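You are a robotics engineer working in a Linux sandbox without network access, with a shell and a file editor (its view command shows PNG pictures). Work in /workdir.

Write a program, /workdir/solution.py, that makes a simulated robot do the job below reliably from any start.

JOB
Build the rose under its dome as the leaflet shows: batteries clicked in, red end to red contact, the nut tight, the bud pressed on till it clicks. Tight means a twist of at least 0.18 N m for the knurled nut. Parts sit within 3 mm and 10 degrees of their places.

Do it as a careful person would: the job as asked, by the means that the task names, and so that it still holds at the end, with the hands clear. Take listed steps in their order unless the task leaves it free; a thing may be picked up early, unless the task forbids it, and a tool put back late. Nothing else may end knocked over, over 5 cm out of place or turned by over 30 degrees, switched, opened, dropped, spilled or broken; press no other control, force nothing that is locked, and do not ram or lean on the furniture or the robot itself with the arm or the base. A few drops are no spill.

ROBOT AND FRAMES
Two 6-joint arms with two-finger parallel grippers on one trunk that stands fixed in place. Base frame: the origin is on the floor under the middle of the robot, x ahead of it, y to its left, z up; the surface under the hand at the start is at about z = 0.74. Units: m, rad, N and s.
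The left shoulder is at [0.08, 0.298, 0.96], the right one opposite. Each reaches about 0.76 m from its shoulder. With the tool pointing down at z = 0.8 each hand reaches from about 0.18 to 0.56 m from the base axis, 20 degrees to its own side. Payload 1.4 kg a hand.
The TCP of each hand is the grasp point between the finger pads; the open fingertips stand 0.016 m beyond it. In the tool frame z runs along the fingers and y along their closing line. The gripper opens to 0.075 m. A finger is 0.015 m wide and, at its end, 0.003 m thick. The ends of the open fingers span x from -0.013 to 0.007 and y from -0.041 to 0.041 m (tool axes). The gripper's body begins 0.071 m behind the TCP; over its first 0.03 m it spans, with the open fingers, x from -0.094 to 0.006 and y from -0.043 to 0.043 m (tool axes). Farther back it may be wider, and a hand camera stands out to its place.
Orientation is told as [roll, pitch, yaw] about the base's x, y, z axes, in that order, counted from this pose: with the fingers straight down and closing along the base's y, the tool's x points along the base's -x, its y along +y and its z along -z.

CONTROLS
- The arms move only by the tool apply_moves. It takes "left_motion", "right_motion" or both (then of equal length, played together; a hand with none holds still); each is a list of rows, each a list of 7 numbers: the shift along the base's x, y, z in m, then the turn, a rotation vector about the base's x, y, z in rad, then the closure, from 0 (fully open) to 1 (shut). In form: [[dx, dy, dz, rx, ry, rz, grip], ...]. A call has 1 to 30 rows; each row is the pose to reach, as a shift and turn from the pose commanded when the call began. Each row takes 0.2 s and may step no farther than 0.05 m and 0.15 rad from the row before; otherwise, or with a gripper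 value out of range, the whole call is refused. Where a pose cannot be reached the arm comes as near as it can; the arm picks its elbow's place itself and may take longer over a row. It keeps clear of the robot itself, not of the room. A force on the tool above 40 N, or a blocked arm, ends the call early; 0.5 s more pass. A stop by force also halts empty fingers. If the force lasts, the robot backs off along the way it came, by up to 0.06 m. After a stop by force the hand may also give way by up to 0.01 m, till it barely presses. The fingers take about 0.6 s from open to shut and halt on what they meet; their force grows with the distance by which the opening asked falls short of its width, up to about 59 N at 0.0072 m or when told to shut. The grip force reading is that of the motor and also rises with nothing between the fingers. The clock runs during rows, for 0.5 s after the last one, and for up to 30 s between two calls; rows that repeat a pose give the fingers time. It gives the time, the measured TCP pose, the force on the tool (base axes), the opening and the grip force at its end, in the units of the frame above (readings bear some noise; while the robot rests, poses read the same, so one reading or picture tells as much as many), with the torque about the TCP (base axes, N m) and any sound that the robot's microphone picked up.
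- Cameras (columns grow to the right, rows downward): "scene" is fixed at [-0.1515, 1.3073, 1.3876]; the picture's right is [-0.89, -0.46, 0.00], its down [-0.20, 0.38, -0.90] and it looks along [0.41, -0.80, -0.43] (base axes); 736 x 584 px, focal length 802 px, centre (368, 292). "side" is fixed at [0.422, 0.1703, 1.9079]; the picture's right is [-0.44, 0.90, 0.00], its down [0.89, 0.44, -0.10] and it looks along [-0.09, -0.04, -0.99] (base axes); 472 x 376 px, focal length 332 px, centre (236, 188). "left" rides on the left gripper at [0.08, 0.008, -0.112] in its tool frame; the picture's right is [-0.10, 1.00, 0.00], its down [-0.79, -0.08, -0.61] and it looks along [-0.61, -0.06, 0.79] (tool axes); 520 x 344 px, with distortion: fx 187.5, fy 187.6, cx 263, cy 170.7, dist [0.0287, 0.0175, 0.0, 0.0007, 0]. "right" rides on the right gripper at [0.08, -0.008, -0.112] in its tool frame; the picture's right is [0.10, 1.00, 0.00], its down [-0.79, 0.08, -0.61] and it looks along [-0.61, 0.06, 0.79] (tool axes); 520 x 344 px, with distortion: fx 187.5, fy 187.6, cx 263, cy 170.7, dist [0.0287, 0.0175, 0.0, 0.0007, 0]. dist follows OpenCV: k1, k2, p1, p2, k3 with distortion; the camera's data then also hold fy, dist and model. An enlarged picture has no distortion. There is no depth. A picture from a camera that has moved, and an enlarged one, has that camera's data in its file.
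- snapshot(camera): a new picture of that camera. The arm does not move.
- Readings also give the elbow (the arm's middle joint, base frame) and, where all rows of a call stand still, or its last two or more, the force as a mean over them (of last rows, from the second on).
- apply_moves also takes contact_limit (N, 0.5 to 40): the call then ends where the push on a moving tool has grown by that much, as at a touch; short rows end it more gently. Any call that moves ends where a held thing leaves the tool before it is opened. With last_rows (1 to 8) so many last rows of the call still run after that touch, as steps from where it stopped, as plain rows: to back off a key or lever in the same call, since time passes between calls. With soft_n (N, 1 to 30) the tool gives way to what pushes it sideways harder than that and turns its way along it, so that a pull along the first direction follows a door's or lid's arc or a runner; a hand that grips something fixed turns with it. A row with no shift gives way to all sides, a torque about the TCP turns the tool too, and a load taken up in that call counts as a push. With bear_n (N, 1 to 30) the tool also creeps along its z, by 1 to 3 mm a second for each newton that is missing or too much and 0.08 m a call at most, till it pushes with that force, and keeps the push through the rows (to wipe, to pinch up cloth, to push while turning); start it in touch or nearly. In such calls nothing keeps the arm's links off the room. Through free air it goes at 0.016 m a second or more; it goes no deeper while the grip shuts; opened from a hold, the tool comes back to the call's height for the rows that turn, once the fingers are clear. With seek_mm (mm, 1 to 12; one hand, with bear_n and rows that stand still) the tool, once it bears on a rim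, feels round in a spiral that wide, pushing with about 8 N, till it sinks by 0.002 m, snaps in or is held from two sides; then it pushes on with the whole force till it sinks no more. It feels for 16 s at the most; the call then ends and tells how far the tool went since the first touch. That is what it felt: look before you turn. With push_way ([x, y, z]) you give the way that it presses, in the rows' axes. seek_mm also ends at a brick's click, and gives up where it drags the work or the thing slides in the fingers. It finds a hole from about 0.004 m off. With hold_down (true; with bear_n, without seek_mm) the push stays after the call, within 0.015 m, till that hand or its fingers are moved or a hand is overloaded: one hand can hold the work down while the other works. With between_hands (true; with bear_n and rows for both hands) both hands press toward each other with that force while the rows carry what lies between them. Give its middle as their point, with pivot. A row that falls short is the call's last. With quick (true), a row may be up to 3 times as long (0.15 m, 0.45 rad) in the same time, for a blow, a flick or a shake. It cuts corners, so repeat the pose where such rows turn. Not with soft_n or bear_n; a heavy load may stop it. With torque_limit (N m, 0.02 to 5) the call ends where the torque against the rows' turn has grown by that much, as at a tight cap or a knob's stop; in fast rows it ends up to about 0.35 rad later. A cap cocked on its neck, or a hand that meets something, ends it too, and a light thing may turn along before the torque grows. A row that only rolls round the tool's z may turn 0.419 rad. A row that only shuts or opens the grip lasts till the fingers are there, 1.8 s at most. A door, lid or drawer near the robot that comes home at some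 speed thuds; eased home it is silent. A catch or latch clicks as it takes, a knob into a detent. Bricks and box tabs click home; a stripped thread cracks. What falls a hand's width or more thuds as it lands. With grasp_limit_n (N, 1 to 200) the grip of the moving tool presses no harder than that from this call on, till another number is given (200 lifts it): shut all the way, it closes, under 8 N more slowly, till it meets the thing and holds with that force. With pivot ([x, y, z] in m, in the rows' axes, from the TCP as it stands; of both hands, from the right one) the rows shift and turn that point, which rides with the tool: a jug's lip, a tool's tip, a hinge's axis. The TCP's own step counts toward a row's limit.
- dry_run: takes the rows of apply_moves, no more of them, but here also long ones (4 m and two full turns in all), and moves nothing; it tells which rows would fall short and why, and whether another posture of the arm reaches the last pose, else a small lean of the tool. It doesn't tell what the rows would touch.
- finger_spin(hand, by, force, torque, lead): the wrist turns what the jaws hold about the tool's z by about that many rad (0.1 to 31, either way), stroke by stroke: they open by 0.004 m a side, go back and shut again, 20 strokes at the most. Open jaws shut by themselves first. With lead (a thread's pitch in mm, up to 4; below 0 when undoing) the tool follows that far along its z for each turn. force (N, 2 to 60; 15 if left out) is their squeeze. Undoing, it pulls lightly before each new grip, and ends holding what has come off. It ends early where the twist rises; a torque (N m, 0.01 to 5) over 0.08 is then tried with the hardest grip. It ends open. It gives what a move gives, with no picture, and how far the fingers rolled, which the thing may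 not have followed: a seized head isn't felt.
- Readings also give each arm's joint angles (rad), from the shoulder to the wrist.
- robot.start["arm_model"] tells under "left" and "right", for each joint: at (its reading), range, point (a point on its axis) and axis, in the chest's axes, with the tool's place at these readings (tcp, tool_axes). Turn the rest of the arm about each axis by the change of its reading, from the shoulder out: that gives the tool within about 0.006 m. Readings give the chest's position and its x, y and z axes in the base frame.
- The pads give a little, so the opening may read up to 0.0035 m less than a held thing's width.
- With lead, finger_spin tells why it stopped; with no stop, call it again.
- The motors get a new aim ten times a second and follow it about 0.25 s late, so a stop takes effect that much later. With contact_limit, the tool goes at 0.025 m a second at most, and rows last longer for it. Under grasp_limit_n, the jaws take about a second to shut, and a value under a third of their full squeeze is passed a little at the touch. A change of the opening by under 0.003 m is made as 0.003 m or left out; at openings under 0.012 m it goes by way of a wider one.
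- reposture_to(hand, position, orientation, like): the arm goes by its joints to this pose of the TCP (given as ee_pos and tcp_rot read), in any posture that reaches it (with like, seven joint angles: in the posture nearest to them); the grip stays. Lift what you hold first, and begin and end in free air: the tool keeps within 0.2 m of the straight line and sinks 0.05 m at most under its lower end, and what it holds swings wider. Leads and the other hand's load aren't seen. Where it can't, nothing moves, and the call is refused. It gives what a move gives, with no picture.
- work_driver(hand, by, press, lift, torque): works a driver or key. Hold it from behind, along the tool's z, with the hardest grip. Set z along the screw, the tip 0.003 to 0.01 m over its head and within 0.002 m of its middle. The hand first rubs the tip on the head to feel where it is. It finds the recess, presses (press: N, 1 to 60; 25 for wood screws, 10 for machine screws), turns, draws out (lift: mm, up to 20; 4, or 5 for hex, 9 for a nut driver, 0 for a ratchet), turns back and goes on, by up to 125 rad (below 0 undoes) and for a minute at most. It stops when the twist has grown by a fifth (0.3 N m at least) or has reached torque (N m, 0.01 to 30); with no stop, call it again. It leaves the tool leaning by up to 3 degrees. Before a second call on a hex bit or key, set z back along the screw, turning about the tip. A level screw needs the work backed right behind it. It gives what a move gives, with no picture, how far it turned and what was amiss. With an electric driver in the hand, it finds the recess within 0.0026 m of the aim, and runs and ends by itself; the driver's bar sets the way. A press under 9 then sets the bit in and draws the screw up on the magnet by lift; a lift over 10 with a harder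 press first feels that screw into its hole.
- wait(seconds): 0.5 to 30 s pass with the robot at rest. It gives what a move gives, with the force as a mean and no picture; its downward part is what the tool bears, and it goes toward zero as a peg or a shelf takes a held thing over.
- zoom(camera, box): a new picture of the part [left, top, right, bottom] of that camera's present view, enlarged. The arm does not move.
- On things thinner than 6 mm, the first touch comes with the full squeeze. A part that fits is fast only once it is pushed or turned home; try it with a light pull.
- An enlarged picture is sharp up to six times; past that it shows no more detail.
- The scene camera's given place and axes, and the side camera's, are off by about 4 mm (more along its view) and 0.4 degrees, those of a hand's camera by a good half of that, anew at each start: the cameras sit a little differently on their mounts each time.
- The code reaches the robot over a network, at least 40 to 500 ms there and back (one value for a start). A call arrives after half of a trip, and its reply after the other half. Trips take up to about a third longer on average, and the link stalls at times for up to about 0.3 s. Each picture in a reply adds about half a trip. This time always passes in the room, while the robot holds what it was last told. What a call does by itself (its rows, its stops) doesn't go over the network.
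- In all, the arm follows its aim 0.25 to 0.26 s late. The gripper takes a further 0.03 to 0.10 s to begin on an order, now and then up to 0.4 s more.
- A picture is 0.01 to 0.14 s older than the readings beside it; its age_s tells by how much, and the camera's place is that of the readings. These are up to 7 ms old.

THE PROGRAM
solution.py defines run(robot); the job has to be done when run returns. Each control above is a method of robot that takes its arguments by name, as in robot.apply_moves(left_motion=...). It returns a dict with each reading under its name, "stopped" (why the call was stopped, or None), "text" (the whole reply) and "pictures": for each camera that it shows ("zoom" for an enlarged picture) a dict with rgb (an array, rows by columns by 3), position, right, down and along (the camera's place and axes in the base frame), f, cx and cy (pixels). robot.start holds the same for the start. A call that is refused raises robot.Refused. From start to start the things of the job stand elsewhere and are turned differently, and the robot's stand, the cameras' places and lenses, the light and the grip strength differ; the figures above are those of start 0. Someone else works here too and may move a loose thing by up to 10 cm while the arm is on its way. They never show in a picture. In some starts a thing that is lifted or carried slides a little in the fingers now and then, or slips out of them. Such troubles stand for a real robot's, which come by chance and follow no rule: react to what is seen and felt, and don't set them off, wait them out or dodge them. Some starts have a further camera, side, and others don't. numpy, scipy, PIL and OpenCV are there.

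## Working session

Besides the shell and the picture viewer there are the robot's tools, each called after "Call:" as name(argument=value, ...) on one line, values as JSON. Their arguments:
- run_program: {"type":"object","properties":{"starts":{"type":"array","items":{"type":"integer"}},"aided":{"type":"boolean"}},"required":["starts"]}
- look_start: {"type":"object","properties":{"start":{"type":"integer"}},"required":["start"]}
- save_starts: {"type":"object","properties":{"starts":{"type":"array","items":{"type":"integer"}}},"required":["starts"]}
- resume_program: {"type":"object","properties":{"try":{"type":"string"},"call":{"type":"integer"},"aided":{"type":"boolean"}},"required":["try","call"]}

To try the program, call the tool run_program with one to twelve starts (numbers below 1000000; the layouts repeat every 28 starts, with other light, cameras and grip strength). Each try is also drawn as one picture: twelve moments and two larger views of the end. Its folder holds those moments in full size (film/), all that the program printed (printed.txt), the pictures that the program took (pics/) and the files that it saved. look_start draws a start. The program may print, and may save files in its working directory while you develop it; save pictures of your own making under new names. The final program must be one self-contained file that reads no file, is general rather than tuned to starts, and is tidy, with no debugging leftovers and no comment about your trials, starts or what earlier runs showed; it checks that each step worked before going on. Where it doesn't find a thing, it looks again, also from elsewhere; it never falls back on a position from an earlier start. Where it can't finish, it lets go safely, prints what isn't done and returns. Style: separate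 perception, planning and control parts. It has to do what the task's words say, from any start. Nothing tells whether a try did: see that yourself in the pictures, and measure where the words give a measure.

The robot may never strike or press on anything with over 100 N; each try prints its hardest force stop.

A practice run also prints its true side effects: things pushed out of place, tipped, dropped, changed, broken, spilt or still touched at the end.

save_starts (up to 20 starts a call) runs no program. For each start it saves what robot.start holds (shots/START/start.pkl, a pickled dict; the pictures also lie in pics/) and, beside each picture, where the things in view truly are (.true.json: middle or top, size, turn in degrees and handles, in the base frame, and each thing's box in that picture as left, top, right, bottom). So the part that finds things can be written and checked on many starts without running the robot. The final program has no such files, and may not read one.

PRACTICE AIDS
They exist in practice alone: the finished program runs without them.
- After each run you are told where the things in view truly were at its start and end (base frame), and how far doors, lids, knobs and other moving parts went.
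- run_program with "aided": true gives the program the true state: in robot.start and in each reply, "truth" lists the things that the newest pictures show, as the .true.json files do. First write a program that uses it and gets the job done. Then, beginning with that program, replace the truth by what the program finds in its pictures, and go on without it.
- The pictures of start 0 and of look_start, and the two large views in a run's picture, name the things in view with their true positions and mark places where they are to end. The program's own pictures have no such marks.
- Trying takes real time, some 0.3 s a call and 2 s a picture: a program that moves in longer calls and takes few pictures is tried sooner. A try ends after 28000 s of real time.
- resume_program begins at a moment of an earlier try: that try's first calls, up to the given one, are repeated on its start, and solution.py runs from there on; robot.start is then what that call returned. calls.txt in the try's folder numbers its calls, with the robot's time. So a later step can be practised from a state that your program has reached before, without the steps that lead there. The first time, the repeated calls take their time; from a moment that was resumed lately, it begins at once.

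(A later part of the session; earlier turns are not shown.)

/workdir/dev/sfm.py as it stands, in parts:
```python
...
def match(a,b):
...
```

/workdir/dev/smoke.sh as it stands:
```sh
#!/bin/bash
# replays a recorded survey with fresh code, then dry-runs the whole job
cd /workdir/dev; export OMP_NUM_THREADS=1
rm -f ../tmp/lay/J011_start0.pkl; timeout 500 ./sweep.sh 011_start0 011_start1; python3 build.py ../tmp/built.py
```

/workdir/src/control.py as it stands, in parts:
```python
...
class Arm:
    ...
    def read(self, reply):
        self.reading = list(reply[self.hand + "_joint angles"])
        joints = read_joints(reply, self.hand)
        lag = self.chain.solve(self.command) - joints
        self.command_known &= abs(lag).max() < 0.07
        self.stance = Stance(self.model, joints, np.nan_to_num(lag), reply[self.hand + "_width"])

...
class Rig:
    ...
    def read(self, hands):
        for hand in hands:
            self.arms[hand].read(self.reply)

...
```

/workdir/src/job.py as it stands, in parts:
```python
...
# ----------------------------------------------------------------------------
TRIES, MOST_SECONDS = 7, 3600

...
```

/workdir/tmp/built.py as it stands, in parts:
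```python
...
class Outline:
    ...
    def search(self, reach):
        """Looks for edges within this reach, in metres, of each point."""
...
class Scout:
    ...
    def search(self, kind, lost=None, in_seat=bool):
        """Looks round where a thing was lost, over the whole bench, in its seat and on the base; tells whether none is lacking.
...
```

```bash
cd /workdir && sed -n '/^class Grasp/,$p' src/grasps.py; sed -n '/def petal_shape/,/^def /p' src/shapes.py
```

```text
class Grasp:
    """A tool pose in the part's frame; settled is where it is once the part has swivelled into line with the pads."""

    def __init__(self, kind, transform, width, cost=0.0, settled=None, gaps=(7, 4.5, 2.8), places=True, passes=False):
        self.kind, self.pose, self.width, self.cost = kind, transform, width, cost
        self.settled = transform if settled is None else settled
        self.places, self.passes = places, passes
        self.openings = [min(width + 2 * gap * MM, FULL_OPENING) for gap in gaps]

    @lru_cache(4096)
    def fits(self, opening):
        """Whether the fingers get round the part at this opening, and shut on it where they should."""
        if not opening:
            return True
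        part = own_surface(self.kind)
        coming = moved(np.array([backed(self.pose, back) for back in (0, 0.01, 0.025)]), hand_balls(round(opening, 3)))
        shut = moved(self.settled, hand_balls(round(self.width + 3 * MM, 3)))
        return part.room(coming, 2 * MM).min() > 1.5 * MM and part.room(shut, 2 * MM) > 0.6 * MM


@lru_cache
def own_surface(kind):
    return Obstacles([surface(kind.mesh, np.eye(4))])


def pinch(centre, closing, approach, depth):
    """The tool pose with the fingertips this many millimetres beyond a point."""
    return pose(np.asarray(centre) * MM, frame(approach, closing)) @ at(0.45 * depth - 0.9, 0, depth - FINGERTIP / MM)


def on_pad(across, along):
    """Whether places, counted from the middle of a finger's end, lie on its face."""
    return (across < 5.3 * MM) & (across > 0.9 * along - 5.3 * MM) & (along <= 0)


def squared_up(kind, tool):
    """The tool pose near this one at which the fingers shut furthest on a thin part, and the width between them."""
    slopes = np.stack(np.meshgrid(*[np.linspace(-0.4, 0.4, 33)] * 2), -1).reshape(-1, 2)
    for _ in range(2):
        points = apply(inverse(tool), kind.mesh.scatter(MM)[0]) - TIP
        points = points[on_pad(points[:, 0], points[:, 2])]
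        middle = points.mean(0)
        sides = points[:, 1] - slopes @ (points - middle)[:, [0, 2]].T
        highs, lows = (sides + 0.05 * points[:, 2]).max(1), (sides - 0.05 * points[:, 2]).min(1)
        best = (highs - lows).argmin()
        centre = TIP + (middle[0], (highs + lows)[best] / 2, middle[2])
        tool = tool @ pose(centre, rotation([-slopes[best, 1], 0, slopes[best, 0]])) @ pose(-centre * (1, 0, 1))
    return tool, (highs - lows)[best]


def across_axis(kind, width, spots, tilts, yaws=(0,), **options):
    """Pinches across the part's axis; spots are (height, depth) in order of merit, tilt 0 comes from the top."""
    return [Grasp(kind, at(yaw=yaw) @ at(z=height, pitch=tilt) @ pinch((0, 0, 0), Y_AXIS, -UP, depth), width * MM,
                  0.15 * rank, **options)
            for (rank, (height, depth)), tilt, yaw in itertools.product(enumerate(spots), tilts, yaws)]


def tab_pinches():
    """A petal is light and swivels into line when its tab is pinched askew."""
    grasps = []
    for straight in across_axis(PETAL, 4, [(-6, 4), (-6, 2.2)], range(-180, 180, 15), (0, 180)):
        for twist, roll in itertools.product(range(-30, 31, 15), (-18, 0, 18)):
            askew = at(z=13) @ at(yaw=twist, roll=roll) @ at(z=-13)
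            grasps.append(Grasp(PETAL, straight.pose @ askew, 4 * MM, straight.cost + (twist / 35) ** 2 + (roll / 25) ** 2,
                                straight.pose, (8, 5.5, 3.5), places=False))
    return grasps


def edge_pinches():
    """Across a petal's whole width."""
    edge = petal_wall(0.7, 1.0)
    straight = [Grasp(PETAL, at(edge[0], 0, edge[2]) @ at(yaw=yaw, pitch=tilt) @ pinch((0, 0, 0), Y_AXIS, -UP, depth),
                      44 * MM, 1.2 + 0.2 * (depth < 4), places=False)
                for yaw in (0, 180) for tilt in range(-180, 180, 15) for depth in (5, 2.5)]
    return straight


def wall_pinches():
    grasps = []
    for up, across, slant, side in itertools.product((0.75, 0.86), (0, -0.35, 0.35, -0.65, 0.65), range(-80, 81, 20), (1, -1)):
        centre, higher, beside = petal_wall(np.array([0, 0.01, 0]) + up, np.array([0, 0, 0.01]) + across)
        normal = unit(np.cross(beside - centre, higher - centre))
        approach = rotation(normal * slant * DEG) @ (np.cross(normal, np.cross(normal, UP)))
        tool, width = squared_up(PETAL, pinch(centre, side * normal, approach, 4))
        if width < 4.5 * MM:
            grasps.append(Grasp(PETAL, tool, width + 0.5 * MM, 100 * width + 0.3 * (slant / 80) ** 2, gaps=(6, 4), passes=True))
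    return grasps


def blade_pinches():
    slope = at(35, 0, 20, pitch=-10)
    pinches = [squared_up(LEAF, slope @ at(yaw=yaw) @ pinch((0, 0, 0), side * UP, -X_AXIS, 3))
               for yaw in range(-100, 101, 20) for side in (1, -1)]
    return [Grasp(LEAF, tool, width + 0.5 * MM, 0.5 + 100 * width, passes=True) for tool, width in pinches]


def presses(kind):
    """Holds for pressing a part home, counted from its top: the bud is pinched, else the shut fingertips are set on it."""
    if kind is BUD:
        return across_axis(kind, 17, [(-8.3, 3), (-7.3, 3)], range(-75, 76, 5))
    return [Grasp(kind, at(pitch=tilt) @ pinch((0, 0, 0), Y_AXIS, -UP, 0) @ at(np.clip(tilt / 8, -4, 4)), 0.0)
            for tilt in range(-70, 71, 10)]


@lru_cache
def grasps_of(kind):
    every, upper = range(-180, 180, 15), range(-120, 121, 12)
    sideways = [tilt * side for tilt in range(30, 151, 12) for side in (1, -1)]
    return {
        BATTERY: lambda: across_axis(kind, 14, [(0, 4.5), (0, 3.2), (0, 2)], sideways),
        COVER: lambda: across_axis(kind, 32, [(10.5, 5), (12, 5), (14, 5)], range(-60, 61, 10)),
        NUT: lambda: across_axis(kind, 31, [(6.5, 5), (8, 5), (9.5, 5), (10, 4)], every, (0, 90)),
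        STEM: lambda: (across_axis(kind, 6, [(70, 9), (90, 8), (70, 3)], upper, passes=True)
                       + across_axis(kind, 6, [(70, 9), (70, 3), (70, 1.5), (45, 1.5), (70, 0), (45, 0)], sideways)),
        LEAF: lambda: blade_pinches() + across_axis(kind, 14, [(7, 4.5), (10, 4.5), (12.5, 4)], every,
                                                    [yaw + side for yaw in range(-45, 46, 15) for side in (0, 180)]),
        CALYX: lambda: across_axis(kind, 39, [(14, 6), (17, 5)], every, range(0, 90, 15)),
        PETAL: lambda: tab_pinches() + edge_pinches() + wall_pinches(),
        LARGE_RING: lambda: across_axis(kind, 53, [(33, 5.5), (34.5, 4)], upper, gaps=(7, 4.5)),
        SMALL_RING: lambda: across_axis(kind, 36, [(29.5, 4)], upper, gaps=(7, 4.5)),
        BUD: lambda: (across_axis(kind, 17, [(25.5, 4), (26.5, 4)], upper, passes=True)
                      + across_axis(kind, 15.5, [(10, 4), (8, 4), (7, 2.5)], sideways, places=False)),
        DOME: lambda: across_axis(kind, 23.6, [(175, 9)], range(-90, 91, 10), gaps=(10, 7)),
    }[kind]()


# ----------------------------------------------------------------------------
# Makeshift holds on a part that lies badly, for the attitudes that the arm can take there.
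# ----------------------------------------------------------------------------
CELL = 1.25 * MM
DISCS = [cv2.getStructuringElement(cv2.MORPH_ELLIPSE, (size, size)) for size in (5, 9)]
PAD = np.uint8(on_pad(*np.meshgrid(np.arange(-21, 5) * CELL, np.arange(-18, 1) * CELL)))


def tips_drop(matrix, width):
    """How far the lowest corner of the fingers' ends lies under the point between them."""
    return 5.3 * MM * abs(matrix[2, 0]) + (width / 2 + 2.4 * MM) * abs(matrix[2, 1])


def snatches(kind, part, matrices):
    """Pinches at the places where the width between the fingers changes least with an error in their place."""
    middle, grasps = apply(part, kind.mesh.middle), []
    points = apply(part, kind.mesh.scatter(max(1.1 * MM, kind.mesh.radius / 35))[0]) - middle
    half = int(kind.mesh.radius / CELL) + 10
    across, along = np.meshgrid(*[np.arange(-half, half + 1) * CELL] * 2)
    for matrix in matrices:
        local = points @ matrix
        cells = tuple(np.round(local[:, [2, 0]].T / CELL).astype(int) + half)
        sides = np.full((2, *across.shape), -1, np.float32)
        for side, way in zip(sides, (1, -1)):
            np.maximum.at(side, cells, np.float32(way * local[:, 1]))
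            side[:] = cv2.dilate(side, PAD, anchor=(21, 18))
        width, tips = sides.sum(0), np.stack([across, (sides[0] - sides[1]) / 2, along], -1)
        near_loss, far_loss = (width - cv2.erode(width, disc) for disc in DISCS)
        cost = (0.4 * near_loss + 0.15 * np.minimum(far_loss, 6 * MM)) / MM + 12 * np.hypot(across, along)
        lowest_corner = tips @ matrix[2] - tips_drop(matrix, width + 6 * MM)
        cost[(width < 0) | (width > 0.062) | (near_loss > 1.6 * MM) | (lowest_corner < points[:, 2].min() + 1.2 * MM)] = np.inf
        for _ in range(4):
            cell = np.unravel_index(cost.argmin(), cost.shape)
            pinched = local[on_pad(*(local - tips[cell] - (0, 0, CELL / 2))[:, [0, 2]].T)]
            if cost[cell] == np.inf or not len(pinched):
                break
            touches = [pinched[way * pinched[:, 1] > (way * pinched[:, 1]).max() - 0.5 * MM].mean(0) for way in (1, -1)]
            slant = (np.linalg.norm((touches[0] - touches[1])[[0, 2]]) - 2 * MM) / (width[cell] + 4 * MM)
            if slant < 0.55:
                tool = pose(middle + matrix @ (tips[cell] - TIP), matrix)
                grasps.append(Grasp(kind, inverse(part) @ tool, max(float(width[cell]), 2 * MM),
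                                    cost[cell] + 5 * max(0, slant) ** 2, places=False))
            cost[np.hypot(across - across[cell], along - along[cell]) < 7 * MM] = np.inf
    return grasps


def holds_down(kind, part, matrices):
    """The shut fingertips set on the low, open places of a flat part."""
    points, grasps = apply(part, kind.mesh.scatter(4 * MM)[0]), []
    outline = cv2.convexHull(np.float32(points[:, :2]))
    depths = np.array([cv2.pointPolygonTest(outline, np.float32(point[:2]), True) for point in points])
    spots = np.flatnonzero((depths > 7 * MM) & (points[:, 2] < points[:, 2].min() + 6 * MM))
    for matrix, spot in zip(matrices, itertools.cycle(spots)):
        tool = inverse(part) @ pose(points[spot] + (tips_drop(matrix, 0) + MM) * UP - matrix @ TIP, matrix)
        if own_surface(kind).room(moved(shifted(tool, 3 * MM * part[2, :3]), hand_balls(0.0))) > 0.5 * MM:
            grasps.append(Grasp(kind, tool, 0.0, 100 * (depths.max() - depths[spot]), gaps=(0,)))
    return grasps
def petal_shape():
    """The flower's outside is +x."""
    wall = petal_wall(np.linspace(0, 1, 11)[:, None], np.linspace(-1, 1, 9))
    tab = lathe([(0, -12), (1.1, -12), (2, -11.1), (2, 1.5), (0, 1.5)], RED, 8, square=range(5))
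    return Mesh(sheet(wall, 1.33, RED), tab)


def ring_shape(lobes, height, radius, half_angle, bulge, overlap):
```

```bash
cd /workdir && cat > dev/picks.py <<'E'
import re,glob,sys,collections
rows=[]
for f in sorted(glob.glob('/workdir/runs/03[1-9]_*/notes.txt')+glob.glob('/workdir/runs/0[4-9]*/notes.txt')):
    L=open(f).read().split('\n')
    for i,l in enumerate(L):
        m=re.match(r'\[(\d+)\] PLAN (.*) (left|right) ([\d.]+) ([\d.]+) w ([\d.]+) (makeshift )?(None)?',l)
        if not m or sys.argv[1] not in m[2] or not m[8]: continue
        blk=[]
        for x in L[i+1:i+14]:
            if 'PLAN' in x or '=====' in x: break
            blk.append(x)
        g=[x for x in blk if 'at grasp' in x]; sh=[k for k,x in enumerate(blk) if '] shut' in x]
        if not sh: continue
        g=[x for x in blk[:sh[0]] if 'at grasp' in x][-1]; miss=[float(v) for v in re.search(r'grasp \[(.*?)\]',g)[1].split()]
        ok='missed' not in ' '.join(blk[:sh[0]+2]); hold=re.search(r'hold \D*([\d.]+) d\[(.*?)\]',' '.join(blk)); lost='held thing left' in ' '.join(blk)
        rows.append((float(m[6]),bool(m[7]),float(m[5]),ok,miss,blk[sh[0]].split()[2],hold[2] if hold else '',lost,f.split('/')[3],m[1]))
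import numpy as np
C=collections.defaultdict(list)
for r in rows: C[('M' if r[1] else 'P', (r[0] if not r[1] else ('<8' if r[0]<8 else '>8')))].append(r)
for k,v in C.items(): print(k,len(v),'missed',sum(not r[3] for r in v),'lost',sum(r[7] for r in v))
if len(sys.argv)>2:
    for r in sorted(C[('P',float(sys.argv[2]))],key=lambda r:r[2]): print(r[2],'ok  ' if r[3] else 'MISS',r[4][2],r[5],r[6],r[8],r[9])
E
python3 dev/picks.py petal 4.0
```

```text
('P', 4.0) 96 missed 12 lost 0
('P', 44.0) 16 missed 1 lost 1
('M', '<8') 36 missed 6 lost 3
('M', '>8') 16 missed 1 lost 1
('P', 53.0) 1 missed 0 lost 0
3.5 ok   0.8 2.8 2.8 0.2 -3.3 1deg 039_start51 665
6.7 ok   -0.2 2.8 3.1 -0.1 -2.6 1deg 034_start44 428
7.3 ok   -0.6 2.7 6.3 0.3 -1.8 2deg 040_start52 407
7.3 ok   -0.5 2.7 7.0 0.1 -3.3 0deg 040_start52 471
7.4 ok   0.6 2.6 4.1 -0.1 -2.7 0deg 036_start43 471
7.7 ok   0.7 2.8 8.5 0.0 -2.3 1deg 033_start36 476
7.9 ok   1.3 2.9 3.3 0.4 -6.2 2deg 031_start29 470
7.9 ok   0.9 2.9 2.6 0.3 -1.4 0deg 034_start64 454
8.0 ok   1.7 2.9 1.8 0.1 -3.8 3deg 036_start48 453
8.0 ok   0.3 2.9 4.5 0.1 -1.6 1deg 036_start48 501
8.0 MISS 0.7 0.0  040_start56 424
8.1 ok   0.8 2.7 4.8 0.2 -2.4 1deg 035_start38 545
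8.1 ok   1.6 2.8 2.5 0.0 -0.5 0deg 039_start51 632
8.1 ok   1.2 2.9 2.5 0.6 -0.5 2deg 040_start56 459
8.2 ok   -0.7 2.9 2.3 0.3 -2.8 1deg 034_start41 466
8.2 MISS 0.3 0.0  040_start56 451
8.7 ok   1.4 2.7 1.1 -0.1 -0.2 1deg 035_start89 480
9.0 ok   -0.0 3.1 -0.9 -0.5 -2.2 3deg 036_start45 506
9.1 MISS 0.0 0.0  036_start46 405
9.3 ok   -0.5 2.7 3.1 0.1 0.4 0deg 035_start87 687
9.9 ok   0.3 3.0 -4.1 1.0 -0.8 2deg 033_start32 455
9.9 MISS 0.8 0.0  040_start67 500
10.3 ok   0.2 2.9 -3.9 0.0 0.4 2deg 036_start45 540
10.5 ok   0.5 3.2 1.8 -0.1 0.9 2deg 033_start34 467
10.5 ok   -0.4 2.9 -0.5 -2.0 -2.1 1deg 035_start89 514
10.6 ok   -0.6 3.0 -2.5 0.6 -0.2 0deg 033_start32 597
10.6 ok   0.5 3.2 2.8 -2.9 -0.7 17deg 036_start49 411
10.6 ok   1.7 3.2 0.2 -0.7 -1.2 1deg 036_start49 449
10.7 ok   1.8 2.6 5.0 -0.1 -2.7 1deg 031_start29 496
10.7 ok   0.4 2.7 4.4 0.1 0.8 1deg 033_start37 546
10.7 ok   0.3 3.0 7.4 0.1 -3.7 2deg 033_start37 646
10.7 ok   1.0 2.7 2.8 -0.9 -4.4 4deg 035_start87 534
10.7 ok   0.4 2.9 2.6 0.4 -2.8 1deg 035_start89 600
10.7 ok   0.9 2.7 4.2 0.3 -1.6 1deg 040_start54 517
10.7 ok   -0.1 3.0 -4.7 -0.5 -1.1 6deg 040_start55 462
10.8 MISS 0.2 0.0  035_start38 447
10.8 ok   1.6 3.1 -1.2 -0.4 -2.1 8deg 039_start50 4975
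10.8 ok   -0.4 3.1 -2.6 -0.8 -1.7 2deg 040_start56 500
11.0 MISS 0.4 0.0  033_start36 522
11.0 ok   -0.9 3.0 -2.8 0.7 0.1 2deg 035_start42 455
11.1 ok   -0.4 2.8 4.2 0.2 0.0 1deg 033_start36 602
11.1 ok   0.7 2.9 -1.8 0.2 -1.6 2deg 036_start46 413
11.2 ok   -1.7 3.0 -1.4 -0.3 -2.0 6deg 036_start48 575
11.3 ok   0.7 3.0 -4.5 -0.3 -2.6 5deg 033_start32 534
11.3 ok   0.2 3.0 -5.3 0.6 -1.4 3deg 034_start64 485
11.4 ok   1.0 3.0 -1.7 -1.0 1.1 1deg 031_start30 409
11.5 MISS 1.7 0.0  033_start32 526
11.6 ok   -0.5 2.8 -2.0 0.3 0.0 3deg 034_start44 492
11.7 ok   -0.3 3.0 -3.9 -0.9 -1.4 2deg 040_start75 540
13.1 ok   0.4 3.0 -0.5 -1.0 0.2 1deg 033_start35 642
13.7 ok   -0.9 3.2 -1.5 -0.4 -0.9 2deg 034_start63 578
16.3 ok   0.9 2.8 -5.4 0.4 0.3 2deg 039_start50 5127
16.9 ok   0.3 3.0 3.2 -0.8 -0.9 1deg 036_start43 509
17.7 ok   0.2 3.1 -4.4 -0.9 0.1 4deg 039_start50 5046
17.9 ok   -0.3 3.2 -2.9 0.3 -1.5 5deg 034_start44 554
19.0 ok   0.1 2.9 3.1 0.0 -4.2 5deg 040_start54 457
21.7 ok   0.8 2.9 5.7 -0.2 -3.4 2deg 035_start89 584
21.8 ok   -0.1 2.9 3.7 0.5 -0.5 2deg 040_start75 487
21.9 ok   0.7 2.9 5.4 0.1 -3.1 1deg 033_start34 563
22.0 ok   0.1 2.7 2.0 0.3 -1.5 1deg 040_start54 424
22.0 ok   1.0 2.9 7.2 -0.2 -3.5 1deg 040_start67 508
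22.1 ok   -0.3 3.0 3.2 0.2 -0.7 1deg 031_start30 445
22.1 MISS 1.5 0.0  034_start63 505
22.1 MISS 2.5 0.0  036_start46 496
22.4 ok   0.4 2.9 2.8 0.2 -2.8 7deg 036_start48 626
22.6 MISS -0.0 0.0  035_start87 620
23.0 MISS 0.3 0.0  034_start63 479
23.1 ok   0.5 2.9 1.7 0.5 -3.8 8deg 034_start63 517
23.3 ok   0.2 3.0 2.4 0.6 -3.9 5deg 033_start35 562
23.3 ok   0.1 3.0 5.0 0.3 -1.4 8deg 035_start87 521
23.6 ok   -0.4 2.8 3.4 0.3 -2.5 9deg 034_start44 621
24.8 ok   1.5 3.0 -1.0 0.4 -0.5 2deg 034_start41 428
24.8 ok   -0.3 3.0 -0.0 -0.8 1.7 2deg 035_start38 473
25.3 ok   1.0 3.1 -1.1 0.2 -1.3 3deg 033_start36 532
25.3 ok   0.3 3.0 -0.7 0.1 -0.7 2deg 034_start64 529
25.4 ok   0.5 3.1 0.1 -0.1 -1.8 2deg 040_start67 416
25.5 ok   -0.1 3.0 -1.8 -0.6 0.4 3deg 031_start30 514
25.6 ok   0.0 3.0 0.2 0.6 0.2 2deg 040_start55 427
25.8 ok   0.9 2.8 0.9 -0.4 -0.6 2deg 039_start51 821
25.9 ok   0.7 2.6 -1.3 -1.3 -0.8 8deg 036_start43 548
26.3 ok   1.2 2.9 -0.6 -0.2 -0.2 1deg 040_start53 455
26.6 ok   -0.0 2.9 -1.4 -0.6 -1.1 14deg 040_start53 619
28.1 ok   0.4 2.8 -2.3 -1.2 0.7 6deg 039_start50 5010
28.6 ok   1.5 2.7 -1.4 -1.4 0.0 5deg 035_start87 586
28.8 MISS 1.1 0.0  035_start87 576
29.0 ok   0.8 2.9 4.8 -0.1 -2.3 2deg 035_start40 397
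29.2 ok   0.5 2.8 2.0 0.2 -4.3 8deg 039_start51 709
30.8 ok   0.3 2.9 9.1 1.5 -9.1 11deg 040_start54 504
31.0 ok   0.2 2.9 1.6 -0.4 -2.4 11deg 031_start29 584
34.4 ok   1.3 2.7 3.1 -0.8 -5.3 6deg 035_start38 517
40.0 ok   -0.2 2.9 -1.7 -0.3 0.4 7deg 034_start64 564
40.1 ok   -0.4 2.8 -1.5 -0.3 -1.3 2deg 033_start36 565
40.1 ok   1.1 2.7 -2.2 -0.1 -2.0 1deg 040_start52 536
40.8 ok   -0.2 2.9 1.9 -0.5 0.2 1deg 040_start53 488
41.5 ok   1.3 2.7 -4.5 0.3 1.2 3deg 033_start37 599
41.8 ok   0.8 2.8 -0.7 -0.3 0.4 1deg 039_start51 748
```

```bash
cd /workdir && sed -i 's/^TRIES, MOST_SECONDS = 7, 3600/TRIES, MOST_SECONDS = 10, 3600/' src/job.py && export OMP_NUM_THREADS=1 && timeout 560 dev/smoke.sh 2>&1 | tail -12; cat solution.py
```

```text
011_start0 81s robot 543s
011_start1 38s robot 583s
twice: {}
unused: []
undefined: set()
lines 4027 longest 132
import sys; sys.path.insert(0,'/workdir/dev')
from devjob import *
def run(robot):
    begin(robot).run()
```

Call:
run_program(starts=[129,95,103,57,58,115,60,117,62,91,92,65])

```text
start 129: the program ran to its end; ended at 1442 s after 1017 calls; force stops 0; side effects: none; picture: runs/041_start129/film.png
truly, at the start (base frame, m): dome base middle [0.456, -0.109, 0.767], turned -88.0 degrees; battery cover middle [0.377, -0.409, 0.747], turned -96.0 degrees; rose stem middle [0.475, 0.033, 0.799], turned -91.0 degrees; rose leaf middle [0.416, 0.209, 0.75], turned -131.0 degrees; rose leaf middle [0.288, 0.152, 0.75], turned 13.0 degrees; rose leaf middle [0.315, -0.105, 0.751], turned 155.0 degrees; rose calyx middle [0.271, 0.032, 0.75], turned -128.0 degrees; outer petal middle [0.605, 0.277, 0.744], turned -83.0 degrees; outer petal middle [0.544, 0.307, 0.744], turned 109.0 degrees; outer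 petal middle [0.366, 0.342, 0.744], turned -22.0 degrees; outer petal middle [0.551, -0.242, 0.744], turned 52.0 degrees; large petal ring middle [0.596, 0.025, 0.76], turned 29.0 degrees; small petal ring middle [0.59, 0.3, 0.757], turned 105.0 degrees; clear dome middle [0.54, -0.445, 0.831], turned 65.0 degrees; battery middle [0.502, -0.233, 0.747], turned -173.0 degrees; battery middle [0.301, -0.035, 0.747], turned -8.0 degrees
truly, at the end (base frame, m): dome base middle [0.458, -0.111, 0.767], turned -91.0 degrees; battery cover middle [0.458, -0.11, 0.777], turned 117.0 degrees; rose stem middle [0.458, -0.111, 0.826], turned -91.0 degrees; rose leaf middle [0.459, -0.132, 0.833], turned -88.0 degrees; rose leaf middle [0.436, -0.111, 0.805], turned 179.0 degrees; rose leaf middle [0.458, -0.089, 0.819], turned 91.0 degrees; rose calyx middle [0.459, -0.11, 0.845], turned 179.0 degrees; outer petal middle [0.431, -0.109, 0.869], turned 179.0 degrees; outer petal middle [0.458, -0.082, 0.869], turned 89.0 degrees; outer petal middle [0.487, -0.111, 0.869], turned -1.0 degrees; outer petal middle [0.459, -0.138, 0.869], turned -91.0 degrees; large petal ring middle [0.459, -0.111, 0.875], turned -47.0 degrees; small petal ring middle [0.459, -0.11, 0.882], turned 40.0 degrees; clear dome middle [0.457, -0.112, 0.861], turned 39.0 degrees; battery middle [0.487, -0.111, 0.761], turned -90.0 degrees; battery middle [0.429, -0.111, 0.761], turned -91.0 degrees
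front battery: left hand out of reach, approached as far as the arm can: row 1 (row 1: the arm would meet the robot's body; short by 0.016 m and 0.017 rad)
right leaf: something is in the way of the left hand
right leaf: something is in the way of the left hand
right petal: the right petal does not go in
front petal: the fingers missed the petal
The rose stands under its dome.

start 95: the program ran to its end; ended at 1059 s after 822 calls; force stops 0; side effects: none; picture: runs/041_start95/film.png
truly, at the start (base frame, m): dome base middle [0.465, -0.126, 0.767], turned 4.0 degrees; battery cover middle [0.342, -0.435, 0.747], turned 102.0 degrees; rose stem middle [0.488, 0.035, 0.799], turned -90.0 degrees; rose leaf middle [0.322, 0.075, 0.757], turned -97.0 degrees; rose leaf middle [0.268, 0.176, 0.75], turned -9.0 degrees; rose leaf middle [0.325, -0.048, 0.745], turned -9.0 degrees; rose calyx middle [0.412, 0.075, 0.752], turned -130.0 degrees; outer petal middle [0.594, 0.388, 0.744], turned -43.0 degrees; outer petal middle [0.785, 0.286, 0.744], turned -130.0 degrees; outer petal middle [0.603, 0.021, 0.744], turned -43.0 degrees; outer petal middle [0.625, -0.298, 0.744], turned 105.0 degrees; large petal ring middle [0.423, 0.338, 0.76], turned 112.0 degrees; small petal ring middle [0.624, 0.173, 0.757], turned 85.0 degrees; clear dome middle [0.498, -0.384, 0.831], turned 6.0 degrees; battery middle [0.44, 0.005, 0.747], turned 94.0 degrees; battery middle [0.629, -0.158, 0.747], turned -157.0 degrees
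truly, at the end (base frame, m): dome base middle [0.464, -0.126, 0.767], turned 4.0 degrees; battery cover middle [0.464, -0.125, 0.777], turned -10.0 degrees; rose stem middle [0.464, -0.126, 0.826], turned -179.0 degrees; rose leaf middle [0.486, -0.125, 0.833], turned 3.0 degrees; rose leaf middle [0.443, -0.127, 0.819], turned -177.0 degrees; rose leaf middle [0.466, -0.148, 0.805], turned -87.0 degrees; rose calyx middle [0.464, -0.126, 0.845], turned -177.0 degrees; outer petal middle [0.492, -0.124, 0.869], turned 3.0 degrees; outer petal middle [0.436, -0.128, 0.869], turned -177.0 degrees; outer petal middle [0.463, -0.098, 0.869], turned 93.0 degrees; outer petal middle [0.466, -0.154, 0.869], turned -87.0 degrees; large petal ring middle [0.464, -0.125, 0.875], turned 83.0 degrees; small petal ring middle [0.465, -0.125, 0.882], turned -9.0 degrees; clear dome middle [0.465, -0.127, 0.861], turned -54.0 degrees; battery middle [0.462, -0.097, 0.761], turned 3.0 degrees; battery middle [0.466, -0.155, 0.761], turned 4.0 degrees
The rose stands under its dome.

start 103: the program ran to its end; ended at 1113 s after 791 calls; force stops 0; side effects: none; picture: runs/041_start103/film.png
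truly, at the start (base frame, m): dome base middle [0.461, -0.204, 0.767], turned -93.0 degrees; battery cover middle [0.374, -0.516, 0.747], turned 12.0 degrees; rose stem middle [0.485, -0.081, 0.799], turned -85.0 degrees; rose leaf middle [0.285, -0.147, 0.745], turned -168.0 degrees; rose leaf middle [0.433, 0.073, 0.749], turned 93.0 degrees; rose leaf middle [0.621, -0.053, 0.745], turned -95.0 degrees; rose calyx middle [0.644, 0.198, 0.75], turned -21.0 degrees; outer petal middle [0.71, 0.027, 0.744], turned 172.0 degrees; outer petal middle [0.704, 0.144, 0.744], turned -98.0 degrees; outer petal middle [0.567, 0.186, 0.744], turned 120.0 degrees; outer petal middle [0.516, -0.28, 0.744], turned -100.0 degrees; large petal ring middle [0.49, 0.112, 0.776], turned 101.0 degrees; small petal ring middle [0.509, 0.222, 0.757], turned 167.0 degrees; clear dome middle [0.571, -0.512, 0.831], turned 16.0 degrees; battery middle [0.617, -0.192, 0.747], turned 55.0 degrees; battery middle [0.458, -0.394, 0.747], turned -35.0 degrees
truly, at the end (base frame, m): dome base middle [0.461, -0.204, 0.767], turned -93.0 degrees; battery cover middle [0.461, -0.204, 0.777], turned 114.0 degrees; rose stem middle [0.462, -0.204, 0.826], turned -3.0 degrees; rose leaf middle [0.44, -0.203, 0.805], turned 177.0 degrees; rose leaf middle [0.462, -0.182, 0.819], turned 87.0 degrees; rose leaf middle [0.461, -0.226, 0.833], turned -93.0 degrees; rose calyx middle [0.462, -0.204, 0.845], turned -93.0 degrees; outer petal middle [0.434, -0.202, 0.869], turned 177.0 degrees; outer petal middle [0.46, -0.231, 0.869], turned -93.0 degrees; outer petal middle [0.49, -0.204, 0.869], turned -4.0 degrees; outer petal middle [0.463, -0.176, 0.869], turned 87.0 degrees; large petal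 ring middle [0.462, -0.204, 0.875], turned 139.0 degrees; small petal ring middle [0.462, -0.204, 0.882], turned 119.0 degrees; clear dome middle [0.461, -0.205, 0.861], turned 24.0 degrees; battery middle [0.432, -0.203, 0.762], turned -93.0 degrees; battery middle [0.49, -0.206, 0.761], turned -93.0 degrees
left leaf: something is in the way of the right hand
The rose stands under its dome.

start 57: the program did not end by itself; ended at 49 s after 103 calls; force stops 0; side effects: none; picture: runs/041_start57/film.png
truly, at the start (base frame, m): dome base middle [0.536, -0.24, 0.767], turned 99.0 degrees; battery cover middle [0.339, -0.417, 0.747], turned 130.0 degrees; rose stem middle [0.505, 0.059, 0.799], turned -91.0 degrees; rose leaf middle [0.559, 0.35, 0.745], turned 17.0 degrees; rose leaf middle [0.507, -0.107, 0.745], turned -84.0 degrees; rose leaf middle [0.334, 0.078, 0.757], turned -168.0 degrees; rose calyx middle [0.3, -0.045, 0.75], turned -114.0 degrees; outer petal middle [0.59, 0.303, 0.76], turned -81.0 degrees; outer petal middle [0.678, 0.138, 0.744], turned 167.0 degrees; outer petal middle [0.453, 0.265, 0.744], turned 11.0 degrees; outer petal middle [0.628, -0.08, 0.744], turned 121.0 degrees; large petal ring middle [0.595, 0.223, 0.776], turned 100.0 degrees; small petal ring middle [0.574, 0.147, 0.773], turned 111.0 degrees; clear dome middle [0.501, -0.412, 0.831], turned 179.0 degrees; battery middle [0.323, -0.185, 0.747], turned -93.0 degrees; battery middle [0.422, -0.277, 0.747], turned -79.0 degrees
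truly, at the end (base frame, m): dome base middle [0.536, -0.24, 0.767], turned 99.0 degrees; battery cover middle [0.339, -0.417, 0.747], turned 130.0 degrees; rose stem middle [0.505, 0.059, 0.799], turned -91.0 degrees; rose leaf middle [0.559, 0.35, 0.745], turned 17.0 degrees; rose leaf middle [0.507, -0.107, 0.745], turned -84.0 degrees; rose leaf middle [0.334, 0.078, 0.757], turned -168.0 degrees; rose calyx middle [0.3, -0.045, 0.75], turned -114.0 degrees; outer petal middle [0.59, 0.303, 0.76], turned -81.0 degrees; outer petal middle [0.678, 0.138, 0.744], turned 167.0 degrees; outer petal middle [0.453, 0.265, 0.744], turned 11.0 degrees; outer petal middle [0.628, -0.08, 0.744], turned 121.0 degrees; large petal ring middle [0.595, 0.223, 0.776], turned 100.0 degrees; small petal ring middle [0.574, 0.147, 0.773], turned 111.0 degrees; clear dome middle [0.501, -0.412, 0.831], turned 179.0 degrees; battery middle [0.323, -0.185, 0.747], turned -93.0 degrees; battery middle [0.422, -0.277, 0.747], turned -79.0 degrees

start 58: the program ran to its end; ended at 887 s after 709 calls; force stops 0; side effects: none; picture: runs/041_start58/film.png
truly, at the start (base frame, m): dome base middle [0.461, -0.223, 0.767], turned -85.0 degrees; battery cover middle [0.395, -0.491, 0.747], turned 11.0 degrees; rose stem middle [0.488, -0.065, 0.799], turned -90.0 degrees; rose leaf middle [0.295, 0.12, 0.75], turned -45.0 degrees; rose leaf middle [0.327, -0.245, 0.745], turned -153.0 degrees; rose leaf middle [0.297, -0.142, 0.745], turned -113.0 degrees; rose calyx middle [0.358, -0.035, 0.761], turned 80.0 degrees; outer petal middle [0.445, 0.133, 0.751], turned 3.0 degrees; outer petal middle [0.539, -0.116, 0.744], turned 6.0 degrees; outer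 petal middle [0.62, 0.167, 0.744], turned 25.0 degrees; outer petal middle [0.468, 0.267, 0.744], turned -143.0 degrees; large petal ring middle [0.662, 0.05, 0.76], turned -166.0 degrees; small petal ring middle [0.274, 0.204, 0.757], turned -85.0 degrees; clear dome middle [0.58, -0.509, 0.831], turned 139.0 degrees; battery middle [0.607, -0.21, 0.747], turned 106.0 degrees; battery middle [0.508, -0.344, 0.747], turned -39.0 degrees
truly, at the end (base frame, m): dome base middle [0.462, -0.223, 0.767], turned -85.0 degrees; battery cover middle [0.462, -0.223, 0.777], turned 62.0 degrees; rose stem middle [0.463, -0.222, 0.826], turned -85.0 degrees; rose leaf middle [0.441, -0.224, 0.805], turned -176.0 degrees; rose leaf middle [0.465, -0.244, 0.833], turned -85.0 degrees; rose leaf middle [0.461, -0.201, 0.819], turned 95.0 degrees; rose calyx middle [0.463, -0.222, 0.845], turned 5.0 degrees; outer petal middle [0.435, -0.224, 0.869], turned -175.0 degrees; outer petal middle [0.491, -0.221, 0.87], turned 5.0 degrees; outer petal middle [0.466, -0.25, 0.869], turned -85.0 degrees; outer petal middle [0.46, -0.194, 0.869], turned 95.0 degrees; large petal ring middle [0.463, -0.222, 0.875], turned 136.0 degrees; small petal ring middle [0.462, -0.222, 0.882], turned -162.0 degrees; clear dome middle [0.462, -0.223, 0.861], turned 169.0 degrees; battery middle [0.433, -0.226, 0.761], turned -84.0 degrees; battery middle [0.491, -0.22, 0.761], turned -85.0 degrees
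The rose stands under its dome.

start 115: the program ran to its end; ended at 2201 s after 1355 calls; force stops 0; side effects: none; picture: runs/041_start115/film.png
truly, at the start (base frame, m): dome base middle [0.598, -0.074, 0.767], turned 26.0 degrees; battery cover middle [0.438, -0.398, 0.747], turned 121.0 degrees; rose stem middle [0.538, 0.085, 0.799], turned -90.0 degrees; rose leaf middle [0.374, 0.003, 0.745], turned -7.0 degrees; rose leaf middle [0.344, 0.051, 0.745], turned -27.0 degrees; rose leaf middle [0.439, 0.207, 0.757], turned -83.0 degrees; rose calyx middle [0.449, 0.088, 0.761], turned -126.0 degrees; outer petal middle [0.625, 0.436, 0.744], turned -61.0 degrees; outer petal middle [0.491, 0.421, 0.744], turned -147.0 degrees; outer petal middle [0.661, 0.225, 0.744], turned -70.0 degrees; outer petal middle [0.717, 0.041, 0.744], turned 139.0 degrees; large petal ring middle [0.719, 0.283, 0.76], turned 57.0 degrees; small petal ring middle [0.386, 0.377, 0.757], turned -147.0 degrees; clear dome middle [0.602, -0.335, 0.831], turned 95.0 degrees; battery middle [0.327, -0.069, 0.747], turned 91.0 degrees; battery middle [0.323, -0.344, 0.747], turned -75.0 degrees
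truly, at the end (base frame, m): dome base middle [0.597, -0.075, 0.767], turned 25.0 degrees; battery cover middle [0.598, -0.074, 0.777], turned 62.0 degrees; rose stem middle [0.598, -0.076, 0.826], turned -65.0 degrees; rose leaf middle [0.578, -0.085, 0.819], turned -155.0 degrees; rose leaf middle [0.617, -0.067, 0.833], turned 25.0 degrees; rose leaf middle [0.606, -0.095, 0.805], turned -65.0 degrees; rose calyx middle [0.598, -0.076, 0.845], turned -65.0 degrees; outer petal middle [0.624, -0.065, 0.869], turned 25.0 degrees; outer petal middle [0.586, -0.051, 0.869], turned 115.0 degrees; outer petal middle [0.611, -0.101, 0.869], turned -65.0 degrees; outer petal middle [0.573, -0.088, 0.869], turned -155.0 degrees; large petal ring middle [0.599, -0.076, 0.875], turned 46.0 degrees; small petal ring middle [0.599, -0.077, 0.882], turned 114.0 degrees; clear dome middle [0.598, -0.076, 0.861], turned 79.0 degrees; battery middle [0.585, -0.049, 0.761], turned 26.0 degrees; battery middle [0.609, -0.101, 0.761], turned 26.0 degrees
right petal: the fingers missed the petal
back petal: the right arm cannot reach there
back petal: the petal is not where it was
back petal: something is in the way of the left hand
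bud: the bud does not go in
bud: the bud does not go in
bud: the bud does not go in
The rose stands under its dome.

start 60: the program ran to its end; ended at 1269 s after 756 calls; force stops 0; side effects: none; picture: runs/041_start60/film.png
truly, at the start (base frame, m): dome base middle [0.439, -0.213, 0.767], turned -1.0 degrees; battery cover middle [0.338, -0.503, 0.747], turned 94.0 degrees; rose stem middle [0.448, -0.074, 0.799], turned -91.0 degrees; rose leaf middle [0.309, 0.22, 0.745], turned -90.0 degrees; rose leaf middle [0.37, -0.066, 0.752], turned -9.0 degrees; rose leaf middle [0.225, -0.282, 0.748], turned -32.0 degrees; rose calyx middle [0.224, -0.024, 0.75], turned 180.0 degrees; outer petal middle [0.587, 0.158, 0.744], turned 0.0 degrees; outer petal middle [0.449, 0.275, 0.744], turned -16.0 degrees; outer petal middle [0.719, 0.06, 0.744], turned -124.0 degrees; outer petal middle [0.26, -0.13, 0.744], turned -90.0 degrees; large petal ring middle [0.56, -0.066, 0.76], turned -10.0 degrees; small petal ring middle [0.241, 0.235, 0.757], turned -21.0 degrees; clear dome middle [0.478, -0.476, 0.831], turned -92.0 degrees; battery middle [0.47, -0.587, 0.747], turned -23.0 degrees; battery middle [0.258, -0.601, 0.747], turned 174.0 degrees
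truly, at the end (base frame, m): dome base middle [0.44, -0.212, 0.767], turned -1.0 degrees; battery cover middle [0.439, -0.212, 0.777], turned 152.0 degrees; rose stem middle [0.44, -0.213, 0.826], turned -91.0 degrees; rose leaf middle [0.419, -0.212, 0.819], turned 179.0 degrees; rose leaf middle [0.439, -0.234, 0.805], turned -92.0 degrees; rose leaf middle [0.462, -0.213, 0.833], turned -1.0 degrees; rose calyx middle [0.441, -0.213, 0.845], turned -179.0 degrees; outer petal middle [0.44, -0.185, 0.869], turned 91.0 degrees; outer petal middle [0.44, -0.241, 0.869], turned -89.0 degrees; outer petal middle [0.413, -0.213, 0.869], turned -179.0 degrees; outer petal middle [0.469, -0.212, 0.869], turned 1.0 degrees; large petal ring middle [0.441, -0.213, 0.875], turned 1.0 degrees; small petal ring middle [0.44, -0.213, 0.882], turned -96.0 degrees; clear dome middle [0.439, -0.213, 0.861], turned -89.0 degrees; battery middle [0.441, -0.183, 0.761], turned -2.0 degrees; battery middle [0.439, -0.241, 0.761], turned -1.0 degrees
right petal: the petal is not where it was
The rose stands under its dome.

start 117: the program ran to its end; ended at 1044 s after 756 calls; force stops 0; side effects: none; picture: runs/041_start117/film.png
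truly, at the start (base frame, m): dome base middle [0.361, -0.223, 0.767], turned -74.0 degrees; battery cover middle [0.367, -0.521, 0.747], turned -89.0 degrees; rose stem middle [0.515, -0.063, 0.799], turned -94.0 degrees; rose leaf middle [0.369, 0.006, 0.757], turned 103.0 degrees; rose leaf middle [0.614, 0.23, 0.745], turned 95.0 degrees; rose leaf middle [0.339, -0.082, 0.75], turned 115.0 degrees; rose calyx middle [0.551, 0.238, 0.75], turned -117.0 degrees; outer petal middle [0.33, 0.35, 0.744], turned -82.0 degrees; outer petal middle [0.684, 0.059, 0.744], turned 76.0 degrees; outer petal middle [0.562, -0.279, 0.744], turned -144.0 degrees; outer petal middle [0.402, 0.285, 0.744], turned -82.0 degrees; large petal ring middle [0.514, 0.016, 0.776], turned -4.0 degrees; small petal ring middle [0.499, -0.151, 0.757], turned -6.0 degrees; clear dome middle [0.529, -0.481, 0.831], turned 33.0 degrees; battery middle [0.597, -0.243, 0.747], turned 92.0 degrees; battery middle [0.598, -0.319, 0.747], turned 162.0 degrees
truly, at the end (base frame, m): dome base middle [0.362, -0.223, 0.767], turned -75.0 degrees; battery cover middle [0.361, -0.223, 0.777], turned 3.0 degrees; rose stem middle [0.362, -0.224, 0.826], turned 15.0 degrees; rose leaf middle [0.357, -0.203, 0.819], turned 105.0 degrees; rose leaf middle [0.368, -0.245, 0.833], turned -75.0 degrees; rose leaf middle [0.341, -0.229, 0.805], turned -165.0 degrees; rose calyx middle [0.362, -0.224, 0.845], turned -165.0 degrees; outer petal middle [0.37, -0.251, 0.869], turned -75.0 degrees; outer petal middle [0.335, -0.232, 0.869], turned -165.0 degrees; outer petal middle [0.354, -0.197, 0.869], turned 105.0 degrees; outer petal middle [0.389, -0.217, 0.869], turned 15.0 degrees; large petal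 ring middle [0.362, -0.224, 0.875], turned -13.0 degrees; small petal ring middle [0.362, -0.224, 0.882], turned 77.0 degrees; clear dome middle [0.359, -0.224, 0.861], turned 27.0 degrees; battery middle [0.333, -0.231, 0.761], turned -76.0 degrees; battery middle [0.39, -0.216, 0.761], turned -75.0 degrees
The rose stands under its dome.

start 62: the program ran to its end; ended at 1412 s after 886 calls; force stops 0; side effects: none; picture: runs/041_start62/film.png
truly, at the start (base frame, m): dome base middle [0.482, -0.109, 0.767], turned -82.0 degrees; battery cover middle [0.343, -0.411, 0.747], turned -113.0 degrees; rose stem middle [0.484, 0.027, 0.799], turned -85.0 degrees; rose leaf middle [0.286, 0.209, 0.745], turned 109.0 degrees; rose leaf middle [0.356, 0.324, 0.745], turned -21.0 degrees; rose leaf middle [0.274, 0.017, 0.745], turned 73.0 degrees; rose calyx middle [0.359, 0.218, 0.761], turned 84.0 degrees; outer petal middle [0.769, 0.154, 0.744], turned -177.0 degrees; outer petal middle [0.727, 0.262, 0.744], turned -156.0 degrees; outer petal middle [0.75, 0.027, 0.744], turned 132.0 degrees; outer petal middle [0.535, -0.205, 0.744], turned -59.0 degrees; large petal ring middle [0.596, 0.051, 0.76], turned 103.0 degrees; small petal ring middle [0.569, 0.326, 0.757], turned 41.0 degrees; clear dome middle [0.497, -0.452, 0.831], turned 178.0 degrees; battery middle [0.338, -0.136, 0.747], turned 22.0 degrees; battery middle [0.511, -0.348, 0.747], turned 48.0 degrees
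truly, at the end (base frame, m): dome base middle [0.482, -0.109, 0.767], turned -82.0 degrees; battery cover middle [0.482, -0.109, 0.777], turned -75.0 degrees; rose stem middle [0.483, -0.109, 0.826], turned -82.0 degrees; rose leaf middle [0.486, -0.13, 0.833], turned -82.0 degrees; rose leaf middle [0.461, -0.111, 0.805], turned -173.0 degrees; rose leaf middle [0.479, -0.087, 0.819], turned 98.0 degrees; rose calyx middle [0.483, -0.109, 0.845], turned 101.0 degrees; outer petal middle [0.477, -0.081, 0.869], turned 101.0 degrees; outer petal middle [0.488, -0.136, 0.869], turned -79.0 degrees; outer petal middle [0.455, -0.114, 0.869], turned -169.0 degrees; outer petal middle [0.51, -0.103, 0.869], turned 11.0 degrees; large petal ring middle [0.483, -0.108, 0.875], turned 59.0 degrees; small petal ring middle [0.483, -0.109, 0.882], turned -9.0 degrees; clear dome middle [0.482, -0.108, 0.861], turned -166.0 degrees; battery middle [0.511, -0.105, 0.761], turned -81.0 degrees; battery middle [0.453, -0.113, 0.761], turned -82.0 degrees
back petal: the fingers missed the petal
back petal: the petal is not where it was
back petal: the fingers missed the petal
front petal: the petal cannot be picked up
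front petal: the petal cannot be picked up
The rose stands under its dome.

start 91: the program did not end by itself; ended at 51 s after 103 calls; force stops 0; side effects: none; picture: runs/041_start91/film.png
truly, at the start (base frame, m): dome base middle [0.526, 0.089, 0.767], turned 67.0 degrees; battery cover middle [0.387, -0.226, 0.747], turned 40.0 degrees; rose stem middle [0.488, 0.235, 0.799], turned -90.0 degrees; rose leaf middle [0.379, 0.537, 0.745], turned -156.0 degrees; rose leaf middle [0.295, 0.033, 0.745], turned -65.0 degrees; rose leaf middle [0.424, 0.284, 0.75], turned 110.0 degrees; rose calyx middle [0.314, 0.534, 0.75], turned 82.0 degrees; outer petal middle [0.753, 0.432, 0.744], turned 118.0 degrees; outer petal middle [0.57, 0.38, 0.77], turned 0.0 degrees; outer petal middle [0.668, 0.333, 0.744], turned 153.0 degrees; outer petal middle [0.625, 0.301, 0.744], turned -102.0 degrees; large petal ring middle [0.442, 0.445, 0.76], turned 18.0 degrees; small petal ring middle [0.376, 0.166, 0.757], turned 146.0 degrees; clear dome middle [0.629, -0.239, 0.831], turned -10.0 degrees; battery middle [0.384, 0.078, 0.747], turned 64.0 degrees; battery middle [0.556, -0.121, 0.747], turned -89.0 degrees
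truly, at the end (base frame, m): dome base middle [0.526, 0.089, 0.767], turned 67.0 degrees; battery cover middle [0.387, -0.226, 0.747], turned 40.0 degrees; rose stem middle [0.488, 0.235, 0.799], turned -90.0 degrees; rose leaf middle [0.379, 0.537, 0.745], turned -156.0 degrees; rose leaf middle [0.295, 0.033, 0.745], turned -65.0 degrees; rose leaf middle [0.424, 0.284, 0.75], turned 110.0 degrees; rose calyx middle [0.314, 0.534, 0.75], turned 82.0 degrees; outer petal middle [0.753, 0.432, 0.744], turned 118.0 degrees; outer petal middle [0.57, 0.38, 0.77], turned 0.0 degrees; outer petal middle [0.668, 0.333, 0.744], turned 153.0 degrees; outer petal middle [0.625, 0.301, 0.744], turned -102.0 degrees; large petal ring middle [0.442, 0.445, 0.76], turned 18.0 degrees; small petal ring middle [0.376, 0.166, 0.757], turned 146.0 degrees; clear dome middle [0.629, -0.239, 0.831], turned -10.0 degrees; battery middle [0.384, 0.078, 0.747], turned 64.0 degrees; battery middle [0.556, -0.121, 0.747], turned -89.0 degrees

start 92: the program did not end by itself; ended at 45 s after 100 calls; force stops 0; side effects: none; picture: runs/041_start92/film.png
truly, at the start (base frame, m): dome base middle [0.475, -0.146, 0.767], turned -87.0 degrees; battery cover middle [0.392, -0.504, 0.747], turned -97.0 degrees; rose stem middle [0.488, -0.017, 0.799], turned -93.0 degrees; rose leaf middle [0.543, 0.296, 0.745], turned 110.0 degrees; rose leaf middle [0.263, 0.037, 0.749], turned -139.0 degrees; rose leaf middle [0.303, -0.143, 0.745], turned 171.0 degrees; rose calyx middle [0.409, 0.051, 0.761], turned -95.0 degrees; outer petal middle [0.447, 0.158, 0.744], turned -93.0 degrees; outer petal middle [0.373, 0.274, 0.744], turned 100.0 degrees; outer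 petal middle [0.579, -0.229, 0.744], turned 66.0 degrees; outer petal middle [0.603, 0.015, 0.744], turned -87.0 degrees; large petal ring middle [0.668, 0.203, 0.76], turned 8.0 degrees; small petal ring middle [0.661, 0.112, 0.757], turned -118.0 degrees; clear dome middle [0.586, -0.419, 0.831], turned 178.0 degrees; battery middle [0.548, -0.29, 0.747], turned -65.0 degrees; battery middle [0.311, -0.217, 0.747], turned 44.0 degrees
truly, at the end (base frame, m): dome base middle [0.475, -0.146, 0.767], turned -87.0 degrees; battery cover middle [0.392, -0.504, 0.747], turned -97.0 degrees; rose stem middle [0.488, -0.017, 0.799], turned -93.0 degrees; rose leaf middle [0.543, 0.296, 0.745], turned 110.0 degrees; rose leaf middle [0.263, 0.037, 0.749], turned -139.0 degrees; rose leaf middle [0.303, -0.143, 0.745], turned 171.0 degrees; rose calyx middle [0.409, 0.051, 0.761], turned -95.0 degrees; outer petal middle [0.447, 0.158, 0.744], turned -93.0 degrees; outer petal middle [0.373, 0.274, 0.744], turned 100.0 degrees; outer petal middle [0.579, -0.229, 0.744], turned 66.0 degrees; outer petal middle [0.603, 0.015, 0.744], turned -87.0 degrees; large petal ring middle [0.668, 0.203, 0.76], turned 8.0 degrees; small petal ring middle [0.661, 0.112, 0.757], turned -118.0 degrees; clear dome middle [0.586, -0.419, 0.831], turned 178.0 degrees; battery middle [0.548, -0.29, 0.747], turned -65.0 degrees; battery middle [0.311, -0.217, 0.747], turned 44.0 degrees

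start 65: the program ran to its end; ended at 1103 s after 852 calls; force stops 0; side effects: none; picture: runs/041_start65/film.png
truly, at the start (base frame, m): dome base middle [0.546, -0.33, 0.767], turned 156.0 degrees; battery cover middle [0.387, -0.632, 0.747], turned -140.0 degrees; rose stem middle [0.488, -0.165, 0.799], turned -90.0 degrees; rose leaf middle [0.281, -0.112, 0.745], turned 177.0 degrees; rose leaf middle [0.312, -0.321, 0.745], turned -17.0 degrees; rose leaf middle [0.397, -0.239, 0.745], turned -128.0 degrees; rose calyx middle [0.393, -0.023, 0.761], turned 10.0 degrees; outer petal middle [0.367, 0.151, 0.744], turned 3.0 degrees; outer petal middle [0.692, -0.053, 0.744], turned 113.0 degrees; outer petal middle [0.263, -0.228, 0.744], turned -13.0 degrees; outer petal middle [0.615, 0.047, 0.744], turned 142.0 degrees; large petal ring middle [0.309, 0.147, 0.76], turned 11.0 degrees; small petal ring middle [0.654, 0.047, 0.757], turned -29.0 degrees; clear dome middle [0.571, -0.543, 0.831], turned -8.0 degrees; battery middle [0.435, -0.474, 0.747], turned -17.0 degrees; battery middle [0.283, -0.413, 0.747], turned -137.0 degrees
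truly, at the end (base frame, m): dome base middle [0.545, -0.33, 0.767], turned 156.0 degrees; battery cover middle [0.545, -0.331, 0.777], turned -44.0 degrees; rose stem middle [0.545, -0.33, 0.826], turned 156.0 degrees; rose leaf middle [0.525, -0.321, 0.833], turned 156.0 degrees; rose leaf middle [0.565, -0.338, 0.819], turned -24.0 degrees; rose leaf middle [0.554, -0.31, 0.805], turned 65.0 degrees; rose calyx middle [0.545, -0.33, 0.845], turned -24.0 degrees; outer petal middle [0.571, -0.342, 0.869], turned -24.0 degrees; outer petal middle [0.519, -0.319, 0.869], turned 156.0 degrees; outer petal middle [0.534, -0.355, 0.869], turned -114.0 degrees; outer petal middle [0.557, -0.305, 0.869], turned 66.0 degrees; large petal ring middle [0.545, -0.33, 0.875], turned -34.0 degrees; small petal ring middle [0.545, -0.33, 0.882], turned -22.0 degrees; clear dome middle [0.546, -0.329, 0.861], turned -7.0 degrees; battery middle [0.557, -0.303, 0.761], turned 156.0 degrees; battery middle [0.533, -0.356, 0.761], turned 156.0 degrees
right petal: the fingers missed the petal
right petal: the fingers missed the petal
right petal: the fingers missed the petal
right petal: something is in the way of the left hand
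The rose stands under its dome.
```

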